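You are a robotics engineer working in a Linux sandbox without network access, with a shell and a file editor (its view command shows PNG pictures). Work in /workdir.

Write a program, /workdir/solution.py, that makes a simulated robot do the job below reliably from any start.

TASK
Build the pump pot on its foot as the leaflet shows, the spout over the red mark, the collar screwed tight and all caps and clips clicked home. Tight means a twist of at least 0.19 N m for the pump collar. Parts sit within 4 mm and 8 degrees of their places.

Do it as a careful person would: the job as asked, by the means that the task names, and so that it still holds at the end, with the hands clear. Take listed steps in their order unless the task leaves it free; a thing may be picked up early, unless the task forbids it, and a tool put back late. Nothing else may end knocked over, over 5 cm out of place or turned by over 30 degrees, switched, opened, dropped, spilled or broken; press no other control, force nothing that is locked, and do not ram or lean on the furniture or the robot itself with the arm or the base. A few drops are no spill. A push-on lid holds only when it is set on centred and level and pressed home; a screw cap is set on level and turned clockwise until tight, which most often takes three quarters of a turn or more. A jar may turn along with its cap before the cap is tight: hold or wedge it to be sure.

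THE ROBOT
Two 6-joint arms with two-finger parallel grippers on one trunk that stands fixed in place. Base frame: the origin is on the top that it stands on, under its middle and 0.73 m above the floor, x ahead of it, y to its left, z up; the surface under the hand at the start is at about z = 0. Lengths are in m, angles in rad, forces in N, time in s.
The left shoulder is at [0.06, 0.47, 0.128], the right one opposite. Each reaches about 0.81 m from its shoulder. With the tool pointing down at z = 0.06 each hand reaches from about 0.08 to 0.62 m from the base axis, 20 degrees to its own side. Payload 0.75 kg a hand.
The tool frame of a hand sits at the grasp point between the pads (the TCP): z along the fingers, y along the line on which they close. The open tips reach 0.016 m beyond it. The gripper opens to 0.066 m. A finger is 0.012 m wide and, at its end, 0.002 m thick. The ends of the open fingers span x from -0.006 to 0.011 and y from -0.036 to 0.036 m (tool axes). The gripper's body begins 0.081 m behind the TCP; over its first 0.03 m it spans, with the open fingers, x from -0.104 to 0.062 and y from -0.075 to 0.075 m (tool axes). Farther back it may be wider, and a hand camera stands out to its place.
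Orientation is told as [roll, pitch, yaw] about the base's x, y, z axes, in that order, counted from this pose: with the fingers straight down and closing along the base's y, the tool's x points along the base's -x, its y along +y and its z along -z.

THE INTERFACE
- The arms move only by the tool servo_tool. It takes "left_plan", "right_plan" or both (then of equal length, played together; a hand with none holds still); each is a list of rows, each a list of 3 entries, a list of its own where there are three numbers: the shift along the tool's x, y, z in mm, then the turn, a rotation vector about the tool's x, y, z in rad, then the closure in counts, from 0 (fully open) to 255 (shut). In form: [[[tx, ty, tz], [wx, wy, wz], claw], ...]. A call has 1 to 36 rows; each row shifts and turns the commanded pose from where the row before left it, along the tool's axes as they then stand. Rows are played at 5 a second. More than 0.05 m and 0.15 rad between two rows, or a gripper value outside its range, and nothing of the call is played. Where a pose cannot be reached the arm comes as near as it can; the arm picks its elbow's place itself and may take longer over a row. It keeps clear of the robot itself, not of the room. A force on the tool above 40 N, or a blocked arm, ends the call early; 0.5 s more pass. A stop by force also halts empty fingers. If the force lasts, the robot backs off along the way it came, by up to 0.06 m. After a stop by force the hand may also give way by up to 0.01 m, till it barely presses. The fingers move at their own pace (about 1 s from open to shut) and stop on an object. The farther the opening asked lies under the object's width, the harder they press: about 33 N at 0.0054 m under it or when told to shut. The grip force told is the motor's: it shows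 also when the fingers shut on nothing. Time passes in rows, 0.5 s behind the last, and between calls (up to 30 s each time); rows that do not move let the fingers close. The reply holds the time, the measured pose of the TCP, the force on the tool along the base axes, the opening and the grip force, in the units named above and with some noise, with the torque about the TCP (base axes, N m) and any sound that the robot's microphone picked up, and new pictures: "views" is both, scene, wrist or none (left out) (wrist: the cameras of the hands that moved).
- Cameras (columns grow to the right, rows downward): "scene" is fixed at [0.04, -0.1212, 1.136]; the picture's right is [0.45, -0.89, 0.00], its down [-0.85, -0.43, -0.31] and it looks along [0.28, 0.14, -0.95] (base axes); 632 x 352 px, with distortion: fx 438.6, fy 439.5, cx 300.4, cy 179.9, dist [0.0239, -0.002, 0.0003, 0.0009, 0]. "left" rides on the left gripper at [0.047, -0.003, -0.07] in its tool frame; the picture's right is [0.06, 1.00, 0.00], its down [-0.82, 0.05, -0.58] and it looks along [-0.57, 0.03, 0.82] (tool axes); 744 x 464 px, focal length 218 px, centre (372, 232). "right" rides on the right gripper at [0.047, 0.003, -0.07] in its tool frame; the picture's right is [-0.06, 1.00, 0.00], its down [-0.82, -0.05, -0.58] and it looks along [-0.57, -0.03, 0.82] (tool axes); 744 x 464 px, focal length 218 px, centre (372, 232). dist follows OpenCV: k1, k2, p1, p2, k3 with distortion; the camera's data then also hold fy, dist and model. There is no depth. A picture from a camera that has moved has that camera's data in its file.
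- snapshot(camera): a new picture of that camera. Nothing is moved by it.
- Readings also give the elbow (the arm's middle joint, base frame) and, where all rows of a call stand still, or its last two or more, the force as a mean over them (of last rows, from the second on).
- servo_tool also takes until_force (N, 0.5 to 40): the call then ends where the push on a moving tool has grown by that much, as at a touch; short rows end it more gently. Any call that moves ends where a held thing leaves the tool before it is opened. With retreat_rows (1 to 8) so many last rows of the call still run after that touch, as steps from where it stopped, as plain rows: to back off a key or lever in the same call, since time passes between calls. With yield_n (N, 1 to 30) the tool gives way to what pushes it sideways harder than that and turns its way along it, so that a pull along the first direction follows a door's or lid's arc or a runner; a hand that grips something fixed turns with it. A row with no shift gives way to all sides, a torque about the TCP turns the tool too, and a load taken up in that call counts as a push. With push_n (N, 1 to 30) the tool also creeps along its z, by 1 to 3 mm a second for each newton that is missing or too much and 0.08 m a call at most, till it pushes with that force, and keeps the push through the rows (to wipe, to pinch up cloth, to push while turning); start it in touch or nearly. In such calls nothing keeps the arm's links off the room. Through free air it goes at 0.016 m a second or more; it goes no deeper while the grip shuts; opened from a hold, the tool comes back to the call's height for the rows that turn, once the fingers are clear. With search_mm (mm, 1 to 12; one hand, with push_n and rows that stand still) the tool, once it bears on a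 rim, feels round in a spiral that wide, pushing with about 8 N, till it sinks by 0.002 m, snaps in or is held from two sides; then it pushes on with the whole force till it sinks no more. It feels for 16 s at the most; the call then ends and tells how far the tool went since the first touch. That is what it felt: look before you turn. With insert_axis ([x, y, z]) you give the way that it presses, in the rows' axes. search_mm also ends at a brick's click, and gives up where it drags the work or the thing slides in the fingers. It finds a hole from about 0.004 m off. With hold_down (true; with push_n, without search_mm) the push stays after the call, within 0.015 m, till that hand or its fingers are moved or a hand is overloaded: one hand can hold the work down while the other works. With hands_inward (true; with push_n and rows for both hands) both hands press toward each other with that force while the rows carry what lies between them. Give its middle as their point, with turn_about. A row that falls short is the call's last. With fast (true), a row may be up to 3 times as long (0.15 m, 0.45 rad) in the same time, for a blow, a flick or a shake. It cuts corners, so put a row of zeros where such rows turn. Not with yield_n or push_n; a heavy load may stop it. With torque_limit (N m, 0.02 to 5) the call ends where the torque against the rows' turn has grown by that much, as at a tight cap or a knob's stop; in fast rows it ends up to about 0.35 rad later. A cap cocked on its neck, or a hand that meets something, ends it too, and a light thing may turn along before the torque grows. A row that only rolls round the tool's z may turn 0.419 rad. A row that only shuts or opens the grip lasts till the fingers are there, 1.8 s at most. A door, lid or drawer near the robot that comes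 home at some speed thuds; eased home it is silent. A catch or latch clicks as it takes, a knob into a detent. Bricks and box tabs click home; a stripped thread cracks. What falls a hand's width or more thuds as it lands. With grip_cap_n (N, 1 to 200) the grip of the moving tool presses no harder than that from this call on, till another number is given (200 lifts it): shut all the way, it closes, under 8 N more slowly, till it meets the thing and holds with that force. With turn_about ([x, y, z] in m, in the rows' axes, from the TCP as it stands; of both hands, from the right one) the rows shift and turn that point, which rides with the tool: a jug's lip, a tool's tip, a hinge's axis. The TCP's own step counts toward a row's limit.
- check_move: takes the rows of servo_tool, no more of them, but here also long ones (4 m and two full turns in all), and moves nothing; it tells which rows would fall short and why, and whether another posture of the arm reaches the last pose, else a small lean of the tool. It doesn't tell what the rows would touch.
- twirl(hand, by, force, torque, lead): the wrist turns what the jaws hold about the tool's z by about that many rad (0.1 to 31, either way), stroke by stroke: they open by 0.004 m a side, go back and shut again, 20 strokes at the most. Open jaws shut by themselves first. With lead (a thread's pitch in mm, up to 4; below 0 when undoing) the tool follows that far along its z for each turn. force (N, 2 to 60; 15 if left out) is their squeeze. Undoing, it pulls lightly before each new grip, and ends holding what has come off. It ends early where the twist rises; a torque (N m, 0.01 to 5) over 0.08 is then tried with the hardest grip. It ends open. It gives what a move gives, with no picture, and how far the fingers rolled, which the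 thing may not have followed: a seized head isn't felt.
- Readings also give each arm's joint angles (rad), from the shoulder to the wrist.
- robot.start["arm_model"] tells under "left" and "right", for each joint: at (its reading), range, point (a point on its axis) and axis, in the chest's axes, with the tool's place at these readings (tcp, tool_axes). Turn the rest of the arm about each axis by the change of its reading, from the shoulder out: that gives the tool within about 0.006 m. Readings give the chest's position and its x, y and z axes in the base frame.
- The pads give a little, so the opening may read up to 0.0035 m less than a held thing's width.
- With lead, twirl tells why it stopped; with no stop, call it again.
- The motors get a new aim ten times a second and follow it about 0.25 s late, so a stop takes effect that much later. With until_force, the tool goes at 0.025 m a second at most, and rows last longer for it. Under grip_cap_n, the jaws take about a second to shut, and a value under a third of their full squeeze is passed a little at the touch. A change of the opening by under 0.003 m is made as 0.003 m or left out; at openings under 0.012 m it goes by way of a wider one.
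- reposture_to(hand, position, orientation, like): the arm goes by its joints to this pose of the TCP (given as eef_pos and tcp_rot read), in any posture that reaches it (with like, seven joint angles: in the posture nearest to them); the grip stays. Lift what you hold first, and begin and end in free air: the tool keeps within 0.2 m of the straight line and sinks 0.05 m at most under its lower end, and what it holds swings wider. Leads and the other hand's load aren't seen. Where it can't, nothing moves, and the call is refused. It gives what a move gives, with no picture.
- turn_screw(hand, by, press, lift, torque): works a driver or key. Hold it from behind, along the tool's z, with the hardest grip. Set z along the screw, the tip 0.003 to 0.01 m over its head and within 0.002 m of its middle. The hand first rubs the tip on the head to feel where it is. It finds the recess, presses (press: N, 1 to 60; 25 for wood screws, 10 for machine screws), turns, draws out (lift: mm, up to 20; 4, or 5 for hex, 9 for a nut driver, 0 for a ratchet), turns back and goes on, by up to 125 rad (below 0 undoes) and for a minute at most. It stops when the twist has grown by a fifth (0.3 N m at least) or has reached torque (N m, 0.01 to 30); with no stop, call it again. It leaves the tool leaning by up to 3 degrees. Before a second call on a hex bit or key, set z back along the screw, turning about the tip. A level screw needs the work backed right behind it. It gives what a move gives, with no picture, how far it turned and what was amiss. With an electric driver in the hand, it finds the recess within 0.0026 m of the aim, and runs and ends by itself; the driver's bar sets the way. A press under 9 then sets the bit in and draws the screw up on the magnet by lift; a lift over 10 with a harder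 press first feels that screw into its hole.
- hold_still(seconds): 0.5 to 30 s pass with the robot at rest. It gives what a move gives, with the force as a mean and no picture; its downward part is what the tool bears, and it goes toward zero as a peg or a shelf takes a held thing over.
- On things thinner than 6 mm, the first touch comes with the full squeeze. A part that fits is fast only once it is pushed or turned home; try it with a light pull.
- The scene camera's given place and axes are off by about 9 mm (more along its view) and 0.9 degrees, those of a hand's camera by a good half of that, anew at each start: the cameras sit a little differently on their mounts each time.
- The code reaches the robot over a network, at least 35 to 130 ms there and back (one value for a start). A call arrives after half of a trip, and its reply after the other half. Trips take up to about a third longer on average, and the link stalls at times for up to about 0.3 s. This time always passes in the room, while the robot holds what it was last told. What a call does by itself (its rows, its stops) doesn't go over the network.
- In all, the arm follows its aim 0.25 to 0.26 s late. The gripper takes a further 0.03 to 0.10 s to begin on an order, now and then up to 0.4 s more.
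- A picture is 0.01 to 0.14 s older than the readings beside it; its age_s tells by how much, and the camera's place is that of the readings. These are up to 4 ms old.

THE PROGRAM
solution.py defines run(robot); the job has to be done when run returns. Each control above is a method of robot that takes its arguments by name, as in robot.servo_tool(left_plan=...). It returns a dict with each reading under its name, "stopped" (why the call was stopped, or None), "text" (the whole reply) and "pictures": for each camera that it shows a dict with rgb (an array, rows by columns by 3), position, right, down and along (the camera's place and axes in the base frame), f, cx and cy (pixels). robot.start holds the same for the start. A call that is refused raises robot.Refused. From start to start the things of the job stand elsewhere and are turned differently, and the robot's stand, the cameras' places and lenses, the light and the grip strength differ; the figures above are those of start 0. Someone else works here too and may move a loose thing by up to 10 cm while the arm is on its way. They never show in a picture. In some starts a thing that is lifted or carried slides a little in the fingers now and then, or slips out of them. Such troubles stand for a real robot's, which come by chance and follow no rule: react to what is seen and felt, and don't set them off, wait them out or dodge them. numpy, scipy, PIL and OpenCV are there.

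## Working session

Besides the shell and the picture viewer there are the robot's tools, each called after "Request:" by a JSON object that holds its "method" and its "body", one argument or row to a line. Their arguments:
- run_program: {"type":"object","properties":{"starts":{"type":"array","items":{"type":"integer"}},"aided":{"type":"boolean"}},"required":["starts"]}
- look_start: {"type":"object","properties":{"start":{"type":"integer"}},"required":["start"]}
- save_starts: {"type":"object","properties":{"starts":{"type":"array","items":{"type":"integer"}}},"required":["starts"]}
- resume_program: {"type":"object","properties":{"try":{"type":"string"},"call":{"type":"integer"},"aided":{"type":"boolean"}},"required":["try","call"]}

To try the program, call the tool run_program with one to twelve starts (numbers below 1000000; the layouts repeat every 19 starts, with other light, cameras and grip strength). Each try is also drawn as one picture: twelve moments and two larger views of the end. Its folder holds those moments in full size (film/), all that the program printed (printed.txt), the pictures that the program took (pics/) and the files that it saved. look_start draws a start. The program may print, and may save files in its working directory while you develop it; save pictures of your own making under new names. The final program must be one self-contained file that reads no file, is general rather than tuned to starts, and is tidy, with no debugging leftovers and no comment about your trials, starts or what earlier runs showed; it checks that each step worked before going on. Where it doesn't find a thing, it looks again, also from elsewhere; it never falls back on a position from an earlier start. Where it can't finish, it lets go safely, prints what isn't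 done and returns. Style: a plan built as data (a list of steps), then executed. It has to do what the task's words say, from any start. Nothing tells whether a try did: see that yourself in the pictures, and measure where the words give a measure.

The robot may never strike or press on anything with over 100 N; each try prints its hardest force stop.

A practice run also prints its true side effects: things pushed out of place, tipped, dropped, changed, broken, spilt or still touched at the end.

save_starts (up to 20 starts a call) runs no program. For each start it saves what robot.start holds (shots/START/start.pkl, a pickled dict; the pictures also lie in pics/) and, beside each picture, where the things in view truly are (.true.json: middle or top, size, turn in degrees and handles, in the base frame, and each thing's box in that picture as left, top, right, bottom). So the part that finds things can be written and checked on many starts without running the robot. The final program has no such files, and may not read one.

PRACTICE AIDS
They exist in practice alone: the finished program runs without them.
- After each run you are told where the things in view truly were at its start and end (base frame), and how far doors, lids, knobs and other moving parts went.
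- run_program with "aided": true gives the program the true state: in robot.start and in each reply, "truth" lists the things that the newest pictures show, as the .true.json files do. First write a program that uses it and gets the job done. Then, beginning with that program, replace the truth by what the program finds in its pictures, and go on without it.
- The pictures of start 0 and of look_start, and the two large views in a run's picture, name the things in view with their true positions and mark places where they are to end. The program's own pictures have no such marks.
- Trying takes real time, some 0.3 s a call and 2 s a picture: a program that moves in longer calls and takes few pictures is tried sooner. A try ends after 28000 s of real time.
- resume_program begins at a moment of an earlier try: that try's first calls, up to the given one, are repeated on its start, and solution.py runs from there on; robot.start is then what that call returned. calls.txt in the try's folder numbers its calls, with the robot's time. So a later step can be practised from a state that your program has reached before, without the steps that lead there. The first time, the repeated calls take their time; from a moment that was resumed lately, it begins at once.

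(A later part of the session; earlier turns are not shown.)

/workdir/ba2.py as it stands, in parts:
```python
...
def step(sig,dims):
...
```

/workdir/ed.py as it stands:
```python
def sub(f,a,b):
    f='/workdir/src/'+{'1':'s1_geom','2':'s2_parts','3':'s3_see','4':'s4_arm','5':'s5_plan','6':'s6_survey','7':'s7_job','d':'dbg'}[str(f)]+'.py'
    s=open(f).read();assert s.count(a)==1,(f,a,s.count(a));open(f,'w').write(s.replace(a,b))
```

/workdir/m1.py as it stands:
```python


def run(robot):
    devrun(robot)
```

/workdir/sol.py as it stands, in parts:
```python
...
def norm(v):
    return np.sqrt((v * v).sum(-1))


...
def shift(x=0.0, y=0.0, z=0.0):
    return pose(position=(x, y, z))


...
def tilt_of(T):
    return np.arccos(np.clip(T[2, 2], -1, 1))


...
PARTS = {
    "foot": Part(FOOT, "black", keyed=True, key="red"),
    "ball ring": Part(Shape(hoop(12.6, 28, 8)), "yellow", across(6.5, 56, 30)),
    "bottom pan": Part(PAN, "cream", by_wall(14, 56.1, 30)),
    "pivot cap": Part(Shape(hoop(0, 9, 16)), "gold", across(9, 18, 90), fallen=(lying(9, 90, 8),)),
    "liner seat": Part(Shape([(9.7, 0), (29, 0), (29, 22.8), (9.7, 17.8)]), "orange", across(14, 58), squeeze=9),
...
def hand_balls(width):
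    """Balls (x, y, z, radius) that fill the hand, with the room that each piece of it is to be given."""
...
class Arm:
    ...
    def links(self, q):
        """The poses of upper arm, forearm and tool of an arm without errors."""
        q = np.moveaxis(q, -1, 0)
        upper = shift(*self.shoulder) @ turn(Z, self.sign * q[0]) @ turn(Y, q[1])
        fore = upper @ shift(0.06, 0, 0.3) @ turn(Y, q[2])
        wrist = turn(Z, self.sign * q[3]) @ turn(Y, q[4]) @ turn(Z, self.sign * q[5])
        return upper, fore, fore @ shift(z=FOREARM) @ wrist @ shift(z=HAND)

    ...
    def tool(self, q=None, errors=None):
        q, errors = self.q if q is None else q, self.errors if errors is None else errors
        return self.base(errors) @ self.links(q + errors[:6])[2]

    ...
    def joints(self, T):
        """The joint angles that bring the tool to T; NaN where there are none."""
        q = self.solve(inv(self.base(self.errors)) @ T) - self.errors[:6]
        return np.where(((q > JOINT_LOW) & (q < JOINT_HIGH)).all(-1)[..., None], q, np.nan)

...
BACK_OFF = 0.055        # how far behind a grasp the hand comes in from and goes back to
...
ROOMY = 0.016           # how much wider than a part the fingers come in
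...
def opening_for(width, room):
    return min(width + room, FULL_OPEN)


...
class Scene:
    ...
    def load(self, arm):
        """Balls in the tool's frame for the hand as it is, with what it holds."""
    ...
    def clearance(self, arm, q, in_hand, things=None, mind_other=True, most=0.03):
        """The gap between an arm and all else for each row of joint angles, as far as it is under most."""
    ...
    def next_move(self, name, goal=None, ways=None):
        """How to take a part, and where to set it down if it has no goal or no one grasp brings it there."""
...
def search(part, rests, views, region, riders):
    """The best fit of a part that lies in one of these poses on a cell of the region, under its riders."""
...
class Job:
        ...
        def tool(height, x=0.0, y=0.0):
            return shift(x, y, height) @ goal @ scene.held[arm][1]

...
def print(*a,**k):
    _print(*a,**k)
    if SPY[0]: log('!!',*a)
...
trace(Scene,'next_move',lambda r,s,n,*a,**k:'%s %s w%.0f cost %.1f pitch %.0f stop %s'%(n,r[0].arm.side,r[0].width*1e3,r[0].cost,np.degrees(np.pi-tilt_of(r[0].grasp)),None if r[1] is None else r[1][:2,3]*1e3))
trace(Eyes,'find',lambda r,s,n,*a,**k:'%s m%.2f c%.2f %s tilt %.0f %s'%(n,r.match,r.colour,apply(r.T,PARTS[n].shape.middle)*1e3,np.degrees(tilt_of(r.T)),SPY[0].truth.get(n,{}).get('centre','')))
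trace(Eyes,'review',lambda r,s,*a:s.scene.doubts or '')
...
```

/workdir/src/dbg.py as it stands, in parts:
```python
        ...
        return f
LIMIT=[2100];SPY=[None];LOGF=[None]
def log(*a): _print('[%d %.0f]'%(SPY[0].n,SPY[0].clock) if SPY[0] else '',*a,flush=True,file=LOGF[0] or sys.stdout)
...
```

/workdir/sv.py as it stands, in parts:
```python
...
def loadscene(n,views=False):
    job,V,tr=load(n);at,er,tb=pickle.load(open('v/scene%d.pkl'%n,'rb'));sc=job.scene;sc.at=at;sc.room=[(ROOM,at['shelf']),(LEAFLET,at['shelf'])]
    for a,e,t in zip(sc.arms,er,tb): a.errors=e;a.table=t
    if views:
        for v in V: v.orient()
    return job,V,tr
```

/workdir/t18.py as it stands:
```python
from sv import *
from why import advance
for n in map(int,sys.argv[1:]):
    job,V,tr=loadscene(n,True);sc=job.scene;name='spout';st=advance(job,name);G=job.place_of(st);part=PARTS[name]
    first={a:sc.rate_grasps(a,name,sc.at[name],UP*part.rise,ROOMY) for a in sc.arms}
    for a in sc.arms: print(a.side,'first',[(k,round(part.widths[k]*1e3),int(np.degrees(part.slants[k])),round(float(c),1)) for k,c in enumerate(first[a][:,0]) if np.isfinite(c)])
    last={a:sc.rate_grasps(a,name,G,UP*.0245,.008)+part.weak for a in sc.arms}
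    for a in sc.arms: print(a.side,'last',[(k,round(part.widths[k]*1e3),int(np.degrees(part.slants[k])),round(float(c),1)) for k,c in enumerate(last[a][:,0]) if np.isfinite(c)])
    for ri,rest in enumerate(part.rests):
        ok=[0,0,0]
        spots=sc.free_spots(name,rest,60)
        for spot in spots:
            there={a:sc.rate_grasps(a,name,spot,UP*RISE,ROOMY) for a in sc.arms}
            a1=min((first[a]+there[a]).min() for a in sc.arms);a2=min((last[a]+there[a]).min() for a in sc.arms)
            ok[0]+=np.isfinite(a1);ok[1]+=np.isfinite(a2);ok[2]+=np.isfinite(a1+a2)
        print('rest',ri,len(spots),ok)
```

```bash
cd /workdir && cat > t20.py <<'E'
from sv import *
import collections
job,V,tr=loadscene(15);sc=job.scene;name='spout';part=PARTS[name];arm=sc.arms[1];T=sc.at[name]
def palm(arm,q):
    p=(arm.tool(q) @ (-0.013, 0, -0.074, 1))[..., :3] - arm.shoulder * [1, 1, 0.48]
    return np.hypot(norm(p[..., :2]), np.maximum(p[..., 2], 0))
G=T@part.grasps[:,0];q=arm.joints(G);qb=arm.joints(G@shift(z=-BACK_OFF));qu=arm.joints(shift(z=.012)@G)
import sol;sol.PALM_ROOM=0
for k in range(len(G)):
    if np.isfinite(q[k]).all():
        g=sc.clearance(arm,q[k][None],hand_balls(opening_for(part.widths[k],ROOMY)),None,False)[0]
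        if g>-.001: print(k,round(part.widths[k]*1e3),int(np.degrees(part.slants[k])),'tilt %.0f'%np.degrees(np.pi-tilt_of(G[k])),'palm %.0f'%(palm(arm,q[k])*1e3),'gap %.1f'%(g*1e3),np.isfinite(qb[k]).all(),np.isfinite(qu[k]).all(),np.round(q[k],2).tolist())
D=sum((pickle.load(open('runs/033_start%d/body.pkl'%n,'rb')) for n in(1,2,3)),[])
c=collections.Counter(d[4][:150] for d in D)
for t,n in c.most_common(8): print(n,repr(t))
E
OMP_NUM_THREADS=1 python t20.py
```

```text
61 18 -52 tilt 52 palm 166 gap 3.0 True True [1.55, 0.2, 2.47, -0.25, 1.34, 2.89]
62 18 -45 tilt 45 palm 161 gap 3.3 True True [1.52, 0.1, 2.52, -0.25, 1.27, 2.85]
63 18 -38 tilt 38 palm 155 gap 2.9 True True [1.49, -0.01, 2.57, -0.23, 1.19, 2.8]
64 18 -29 tilt 30 palm 148 gap 1.9 True True [1.43, -0.13, 2.63, -0.21, 1.11, 2.72]
65 18 -14 tilt 15 palm 135 gap 0.0 True True [1.26, -0.36, 2.73, -0.12, 0.96, 2.49]
80 18 14 tilt 15 palm 153 gap 0.9 True True [1.28, -0.34, 2.72, -0.11, 0.95, -0.63]
81 18 29 tilt 30 palm 165 gap 2.7 True True [1.44, -0.11, 2.62, -0.2, 1.1, -0.41]
82 18 38 tilt 38 palm 172 gap 3.5 True True [1.5, 0.01, 2.56, -0.23, 1.18, -0.33]
83 18 45 tilt 45 palm 177 gap 1.2 True True [1.53, 0.12, 2.51, -0.24, 1.26, -0.29]
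1304 'every row is in reach'
5 "left hand would fall short: row 23 (row 23: the arm would meet the robot's body; short by 0.014 m and 0.0 rad; no clear posture reaches the last pose "
4 "right hand would fall short: row 22, 23 (row 22: the arm would meet the robot's body; short by 0.003 m and 0.0 rad; no clear posture reaches the last "
4 "left hand would fall short: row 23 (row 23: the arm would meet the robot's body; short by 0.008 m and 0.0 rad; no clear posture reaches the last pose "
4 "right hand would fall short: row 23 (row 23: the arm would meet the robot's body; short by 0.005 m and 0.0 rad; no clear posture reaches the last pose"
4 "right hand would fall short: row 21, 22, 23 (row 21: the arm would meet the robot's body; short by 0.016 m and 0.0 rad; no clear posture reaches the l"
3 "right hand would fall short: row 21, 22, 23 (row 21: the arm would meet the robot's body; short by 0.019 m and 0.0 rad; no clear posture reaches the l"
3 "left hand would fall short: row 21, 22, 23 (row 21: the arm would meet the robot's body; short by 0.006 m and 0.0 rad; no clear posture reaches the la"
```

```bash
cd /workdir && grep -h "MOVED" runs/03[0-2]*/log.txt | cut -c1-150 | head -50; cat > t21.py <<'E'
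from sv import *
from scipy.optimize import minimize
D=sum((pickle.load(open('runs/033_start%d/body.pkl'%n,'rb')) for n in(1,2,3)),[])
job,V,tr=loadscene(1);A={a.side:a for a in job.scene.arms}
T=np.array([A[d[0]].links(d[1])[2] for d in D]);S=np.array([A[d[0]].shoulder*[1,1,0] for d in D]);bad=np.array(['row 23:' in d[4] and 'body' in d[4] for d in D]);anyb=np.array(['short' in d[4] for d in D])
keep=bad|~anyb;T,S,bad=T[keep],S[keep],bad[keep];print(len(T),bad.sum())
def f(x):
    p=(T@np.r_[x[:3],1])[:,:3]-S-[x[5],0,x[3]];return np.hypot(norm(p[:,:2]),np.maximum(p[:,2],0))-x[4]
def L(x): return np.logaddexp(0,f(x)*np.where(bad,1,-1)/.001).sum()
x=np.array([-.013,0,-.074,.061,.19,0])
g=f(x);print('bad with g>0',np.sort(g[bad])[::-1][:12]*1e3,'ok with g<0',np.sort(g[~bad])[:25]*1e3)
for i in range(3): x=minimize(L,x,method='Nelder-Mead',options=dict(maxiter=5000)).x
g=f(x);print(x*1e3,L(x),'bad with g>0',np.sort(g[bad])[::-1][:12]*1e3,'ok with g<0',np.sort(g[~bad])[:25]*1e3)
E
OMP_NUM_THREADS=1 python t21.py
```

```text
[156 225] MOVED pivot cap [0.287, 0.163, 0.055] [0.268, 0.022, 0.054]
[177 238] MOVED pivot cap [0.194, 0.221, 0.008] [0.253, 0.207, 0.008]
[217 301] MOVED pivot cap [0.256, 0.207, 0.055] [0.256, -0.064, 0.054]
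[80 146] MOVED ball ring [0.132, -0.032, 0.035] [0.351, 0.058, 0.037]
[114 183] MOVED bottom pan [0.196, 0.194, 0.058] [0.348, 0.061, 0.059]
[573 828] MOVED neck seal [0.316, -0.061, 0.004] [0.266, -0.041, 0.004]
[767 836] MOVED pouring spout [0.07, -0.072, 0.007] [0.022, -0.082, 0.007]
[768 836] MOVED pouring spout [0.022, -0.082, 0.007] [-0.018, -0.09, 0.007]
[1402 1631] MOVED turntable foot [0.345, -0.03, 0.016] [0.349, -0.043, 0.016]
[1402 1631] MOVED ball ring [0.351, -0.028, 0.012] [0.356, -0.043, 0.012]
[818 1085] MOVED pump collar [0.396, -0.195, 0.011] [0.398, -0.271, 0.011]
[631 810] MOVED pouring spout [0.36, 0.225, 0.007] [0.449, 0.264, 0.007]
[875 1001] MOVED pot shoulder [0.122, 0.058, 0.041] [0.119, 0.044, 0.041]
1371 67
bad with g>0 [10.1  3.9  3.8  3.6  1.3  0.9 -1.4 -3.1 -3.9 -5.5 -5.7 -7. ] ok with g<0 [-39.  -37.8 -34.8 -33.6 -33.1 -30.8 -28.4 -25.4 -25.3 -25.  -24.  -23.8 -23.1 -22.  -22.  -21.8 -20.9 -20.8 -20.5 -20.5 -20.  -19.9 -19.3 -18.2 -17.7]
[ -8.6   4.3 -77.3  53.1 175.7   1.3] 427.348978624365 bad with g>0 [25.3 19.2 16.6 15.4 15.2 14.9 13.5 13.1 12.7 11.8 11.5 10.2] ok with g<0 [-24.6 -20.6 -17.4 -14.8 -13.9 -12.7 -10.3 -10.3 -10.   -8.   -6.6  -5.   -5.   -3.8  -3.4  -3.1  -3.   -2.7  -2.5  -2.2  -2.2  -2.1  -2.   -1.5  -1.2]
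```

```bash
cd /workdir && cat > t21.py <<'E'
from sv import *
from scipy.optimize import minimize
import re
D=sum((pickle.load(open('runs/033_start%d/body.pkl'%n,'rb')) for n in(1,2,3)),[])
job,V,tr=loadscene(1);A={a.side:a for a in job.scene.arms}
print([d[4] for d in D if 'short' in d[4]][5])
T=np.array([A[d[0]].links(d[1])[2] for d in D]);S=np.array([A[d[0]].shoulder*[1,1,0] for d in D]);bad=np.array([bool(re.search(r'23 \(',d[4])) and 'body' in d[4] for d in D]);anyb=np.array(['short' in d[4] for d in D])
keep=bad|~anyb;T,S,bad=T[keep],S[keep],bad[keep];print(len(T),bad.sum())
def f(x):
    p=(T@np.r_[x[:3],1])[:,:3]-S-[x[5],0,x[3]];return np.hypot(norm(p[:,:2]),np.maximum(p[:,2],0))-x[4]
def L(x): return np.logaddexp(0,f(x)*np.where(bad,1,-1)/.001).sum()
x=np.array([-.013,0,-.074,.061,.19,0])
g=f(x);print('bad with g>0',np.sort(g[bad])[::-1][:12]*1e3,'ok with g<0',np.sort(g[~bad])[:25]*1e3)
for i in range(3): x=minimize(L,x,method='Nelder-Mead',options=dict(maxiter=5000)).x
g=f(x);print(x*1e3,L(x),'bad with g>0',np.sort(g[bad])[::-1][:12]*1e3,'ok with g<0',np.sort(g[~bad])[:25]*1e3)
# several balls along the tool
def f(x):
    r=[]
    for b in (x[2:6],x[6:10]):
        p=(T@np.r_[b[:3],1])[:,:3]-S-[x[1],0,x[0]];r.append(np.hypot(norm(p[:,:2]),np.maximum(p[:,2],0))-b[3])
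    return np.min(r,0)
best=None;rng=np.random.default_rng(0)
for t in range(6):
    y=np.r_[x[3],0,x[:3],x[4],x[:3]+rng.normal(0,.04,3),x[4]-.03]
    for i in range(4): y=minimize(L,y,method='Nelder-Mead',options=dict(maxiter=6000)).x
    g=f(y);print(y*1e3,round(L(y),1),np.sort(g[bad])[::-1][:4]*1e3,np.sort(g[~bad])[:5]*1e3)
E
OMP_NUM_THREADS=1 python t21.py
```

```text
left hand would fall short: row 21, 22, 23 (row 21: the arm would meet the robot's body; short by 0.006 m and 0.0 rad; no clear posture reaches the last pose from here)
1500 196
bad with g>0 [153.3 112.9  10.1   3.9   3.8   3.6   2.2   1.3   0.9  -1.4  -1.6  -2. ] ok with g<0 [-39.  -37.8 -34.8 -33.6 -33.1 -30.8 -28.4 -25.4 -25.3 -25.  -24.  -23.8 -23.1 -22.  -22.  -21.8 -20.9 -20.8 -20.5 -20.5 -20.  -19.9 -19.3 -18.2 -17.7]
[ -8.9   3.1 -70.8  29.4 184.6  -1.3] 763.867369364385 bad with g>0 [157.3 115.   26.3  19.2  18.2  14.4  14.1  12.9  12.9  12.6  11.6  10.8] ok with g<0 [-28.9 -24.5 -24.3 -19.9 -13.4 -11.4 -10.5 -10.5  -9.8  -7.8  -7.7  -6.9  -6.6  -6.5  -6.4  -6.   -5.5  -5.   -4.8  -4.1  -3.8  -3.5  -3.3  -2.8  -2. ]
[ 35.4   1.3 -11.   -1.1 -96.2 186.2  -5.3  11.5 -26.4 155.6] 629.0 [154.1 112.   18.6  16.6] [-19.9 -18.1 -15.4 -15.3 -14.7]
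[ 33.6  -1.2  -9.4  12.9 -77.1 180.3  -5.  -23.7 -46.2 157.5] 678.8 [149.8 115.7  29.4  21.3] [-20.8 -16.2 -16.2 -14.3  -8.5]
[  29.4   -1.3   -8.9    3.1  -70.8  184.6   32.8   50.6 -102.9  118.1] 763.9 [157.3 115.   26.4  19.2] [-28.9 -24.5 -24.3 -19.9 -13.4]
[  34.3   -0.6   -6.4    4.   -62.6  177.6  -28.4   -0.1 -118.   178.6] 707.0 [157.  116.4  22.3  18.7] [-29.4 -24.8 -21.3 -18.9 -13.4]
[ 35.4   1.3  -5.3  11.5 -26.4 155.6 -11.   -1.1 -96.2 186.1] 629.0 [154.1 112.   18.6  16.6] [-19.9 -18.1 -15.4 -15.3 -14.6]
[ 35.4   1.2  -5.2  10.7 -28.2 156.8 -11.5  -0.9 -97.8 186.4] 629.4 [153.9 112.4  17.9  17.7] [-19.9 -19.2 -15.4 -14.6 -13.6]
```

```bash
cd /workdir && python - <<'E'
from ed import sub
sub(2,'''                   0.0534, [pitch]) for half in (0, np.pi) for pitch in (-60, -52, -45, -38, -30, 30, 38, 45, 52, 60)]''','''                   0.0534, [pitch]) for half in (0, np.pi) for slant in (30, 38, 45, 52, 60, 120, 128, 135, 142, 150)
                 for pitch in (-slant, slant)]''')
E
cat src/s[0-9]*.py src/dbg.py > sol.py; OMP_NUM_THREADS=1 python t20.py | head -30;  OMP_NUM_THREADS=1 python t18.py 15 13
```

```text
25 53 119 tilt 30 palm 183 gap 5.5 True True [0.69, -0.05, 2.53, 0.25, 1.16, 0.11]
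81 18 -52 tilt 52 palm 166 gap 3.0 True True [1.55, 0.2, 2.47, -0.25, 1.34, 2.89]
82 18 -45 tilt 45 palm 161 gap 3.3 True True [1.52, 0.1, 2.52, -0.25, 1.27, 2.85]
83 18 -38 tilt 38 palm 155 gap 2.9 True True [1.49, -0.01, 2.57, -0.23, 1.19, 2.8]
84 18 -29 tilt 30 palm 148 gap 1.9 True True [1.43, -0.13, 2.63, -0.21, 1.11, 2.72]
85 18 -14 tilt 15 palm 135 gap 0.0 True True [1.26, -0.36, 2.73, -0.12, 0.96, 2.49]
100 18 14 tilt 15 palm 153 gap 0.9 True True [1.28, -0.34, 2.72, -0.11, 0.95, -0.63]
101 18 29 tilt 30 palm 165 gap 2.7 True True [1.44, -0.11, 2.62, -0.2, 1.1, -0.41]
102 18 38 tilt 38 palm 172 gap 3.5 True True [1.5, 0.01, 2.56, -0.23, 1.18, -0.33]
103 18 45 tilt 45 palm 177 gap 1.2 True True [1.53, 0.12, 2.51, -0.24, 1.26, -0.29]
1304 'every row is in reach'
5 "left hand would fall short: row 23 (row 23: the arm would meet the robot's body; short by 0.014 m and 0.0 rad; no clear posture reaches the last pose "
4 "right hand would fall short: row 22, 23 (row 22: the arm would meet the robot's body; short by 0.003 m and 0.0 rad; no clear posture reaches the last "
4 "left hand would fall short: row 23 (row 23: the arm would meet the robot's body; short by 0.008 m and 0.0 rad; no clear posture reaches the last pose "
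4 "right hand would fall short: row 23 (row 23: the arm would meet the robot's body; short by 0.005 m and 0.0 rad; no clear posture reaches the last pose"
4 "right hand would fall short: row 21, 22, 23 (row 21: the arm would meet the robot's body; short by 0.016 m and 0.0 rad; no clear posture reaches the l"
3 "right hand would fall short: row 21, 22, 23 (row 21: the arm would meet the robot's body; short by 0.019 m and 0.0 rad; no clear posture reaches the l"
3 "left hand would fall short: row 21, 22, 23 (row 21: the arm would meet the robot's body; short by 0.006 m and 0.0 rad; no clear posture reaches the la"
left first []
right first [(27, 53, 128, 4.4)]
left last []
right last [(3, 13, 0, 1.4), (10, 13, 0, 1.9)]
rest 0 60 [np.int64(0), np.int64(25), np.int64(0)]
rest 1 60 [np.int64(0), np.int64(0), np.int64(0)]
rest 2 60 [np.int64(4), np.int64(0), np.int64(0)]
left first []
right first [(101, 18, 29, 0.9), (102, 18, 38, 1.0), (103, 18, 45, 2.1)]
left last []
right last [(3, 13, 0, 0.9), (4, 13, 14, 1.1), (5, 13, 29, 1.4), (6, 13, 45, 1.9), (7, 13, -45, 1.9), (8, 13, -29, 1.3), (9, 13, -14, 0.9), (10, 13, 0, 1.2)]
rest 0 60 [np.int64(0), np.int64(31), np.int64(0)]
rest 1 60 [np.int64(0), np.int64(0), np.int64(0)]
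rest 2 60 [np.int64(8), np.int64(0), np.int64(0)]
```

```bash
cd /workdir && export OMP_NUM_THREADS=1; (python kin.py 15 > o1.txt 2>&1 &  python kin.py 13 > o2.txt 2>&1; wait); grep -v "OK  f0" o1.txt o2.txt; grep spout o1.txt o2.txt
```

```text
o1.txt:15 11 spout        OK  f0 ['r 8.2 p128', 'r 2.2 p90', 'r 1.5 p90', 'l 2.8 p38', 'r 2.0 p0'] gap 2 t768 cpu 18.4
o2.txt:13 11 spout        OK  f0 ['r 2.1 p90', 'l 1.7 p90', 'l 2.9 p38', 'r 1.7 p0'] gap 2 t655 cpu 9.5
```

```bash
cd /workdir && python - <<'E'
from ed import sub
sub(5,'''    def next_move(self, name, goal=None, ways=None):
        """How to take a part, and where to set it down if it has no goal or no one grasp brings it there."""
        part, starts, stages = PARTS[name], [], []
''','''    def next_move(self, name, stages, goal=None, ways=None):
        """How to take a part, and where to set it down if it has no goal or no one grasp brings it there.

        The list of stages gathers the places that lead on to the goal: (place, costs of the grasps, further cost).
        """
        part, starts = PARTS[name], []
''')
sub(5,'''        if goal is not None:
            stages.append((None,''','''        if goal is not None and not stages:
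            stages.append((None,''')
sub(7,'''        scene, name = self.scene, step.part
        if PARTS[name].grooved''','''        scene, name, stages = self.scene, step.part, []
        if PARTS[name].grooved''')
sub(7,"scene.next_move(name, goal, ways)","scene.next_move(name, stages, goal, ways)")
sub(7,"scene.next_move(wanted)","scene.next_move(wanted, [])")
E
cat src/s[0-9]*.py src/dbg.py > sol.py; export OMP_NUM_THREADS=1; (python kin.py 15 7 > o1.txt 2>&1 &  python kin.py 13 8 > o2.txt 2>&1; wait); grep -v "OK  f0" o1.txt o2.txt; grep "', '" o1.txt o2.txt
```

```text
o1.txt:15 6 steel jacket OK  f0 ['l 3.4 p133', 'l 3.2 p30'] gap 11 t303 cpu 13.6
o1.txt:15 10 riser tube   OK  f0 ['l 3.0 p75', 'l 2.2 p45'] gap 13 t532 cpu 6.0
o1.txt:15 11 spout        OK  f0 ['r 8.2 p128', 'r 2.2 p90', 'r 4.2 p38', 'r 1.9 p0'] gap 2 t719 cpu 14.5
o1.txt:15 18 handle       OK  f0 ['r 2.1 p35', 'watch d237 slant 54'] gap 12 t1199 cpu 1.3
o1.txt:7 8 neck seal    OK  f0 ['r 1.5 p0', 'l 1.6 p0'] gap 8 t397 cpu 3.8
o1.txt:7 11 spout        OK  f0 ['l 3.0 p38', 'l 1.2 p0'] gap 2 t573 cpu 2.7
o1.txt:7 13 spring       OK  f0 ['r 0.9 p15', 'l 1.1 p0'] gap 21 t701 cpu 6.8
o1.txt:7 15 collar       OK  f0 ['r 1.2 p0', 'l 1.3 p0'] gap 20 t824 cpu 4.9
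o1.txt:7 17 press cap    OK  f0 ['r 1.6 p15', 'l 1.4 p0'] gap 15 t1108 cpu 5.0
o1.txt:7 18 handle       OK  f0 ['l 1.7 p20', 'NO WATCH'] gap 22 t1154 cpu 1.1
o2.txt:13 6 steel jacket OK  f0 ['l 3.5 p55', 'r 1.5 p15'] gap 13 t283 cpu 8.6
o2.txt:13 11 spout        OK  f0 ['r 2.1 p90', 'l 1.7 p90', 'l 2.8 p38', 'r 1.4 p15'] gap 2 t651 cpu 8.0
o2.txt:13 18 handle       OK  f0 ['r 1.9 p35', 'watch d220 slant 90'] gap 27 t1115 cpu 1.0
o2.txt:8 10 riser tube   OK  f0 ['r 4.7 p90', 'r 2.0 p45'] gap 6 t483 cpu 6.8
o2.txt:8 11 spout        OK  f0 ['r 1.5 p90', 'l 2.7 p38', 'r 1.6 p15'] gap 2 t620 cpu 5.2
o2.txt:8 18 handle       OK  f0 ['r 4.0 p45', 'watch d247 slant 81'] gap 14 t1093 cpu 1.7
```

```bash
cd /workdir && sed -i 's/LIMIT=\[2100\]/LIMIT=[2200]/' src/dbg.py && ./mk m1.py && rm -f STOP && df -h . | tail -1 && du -sh runs
```

```text
/dev/vda        252G  6.0G   76G   8% /
4.3G	runs
```

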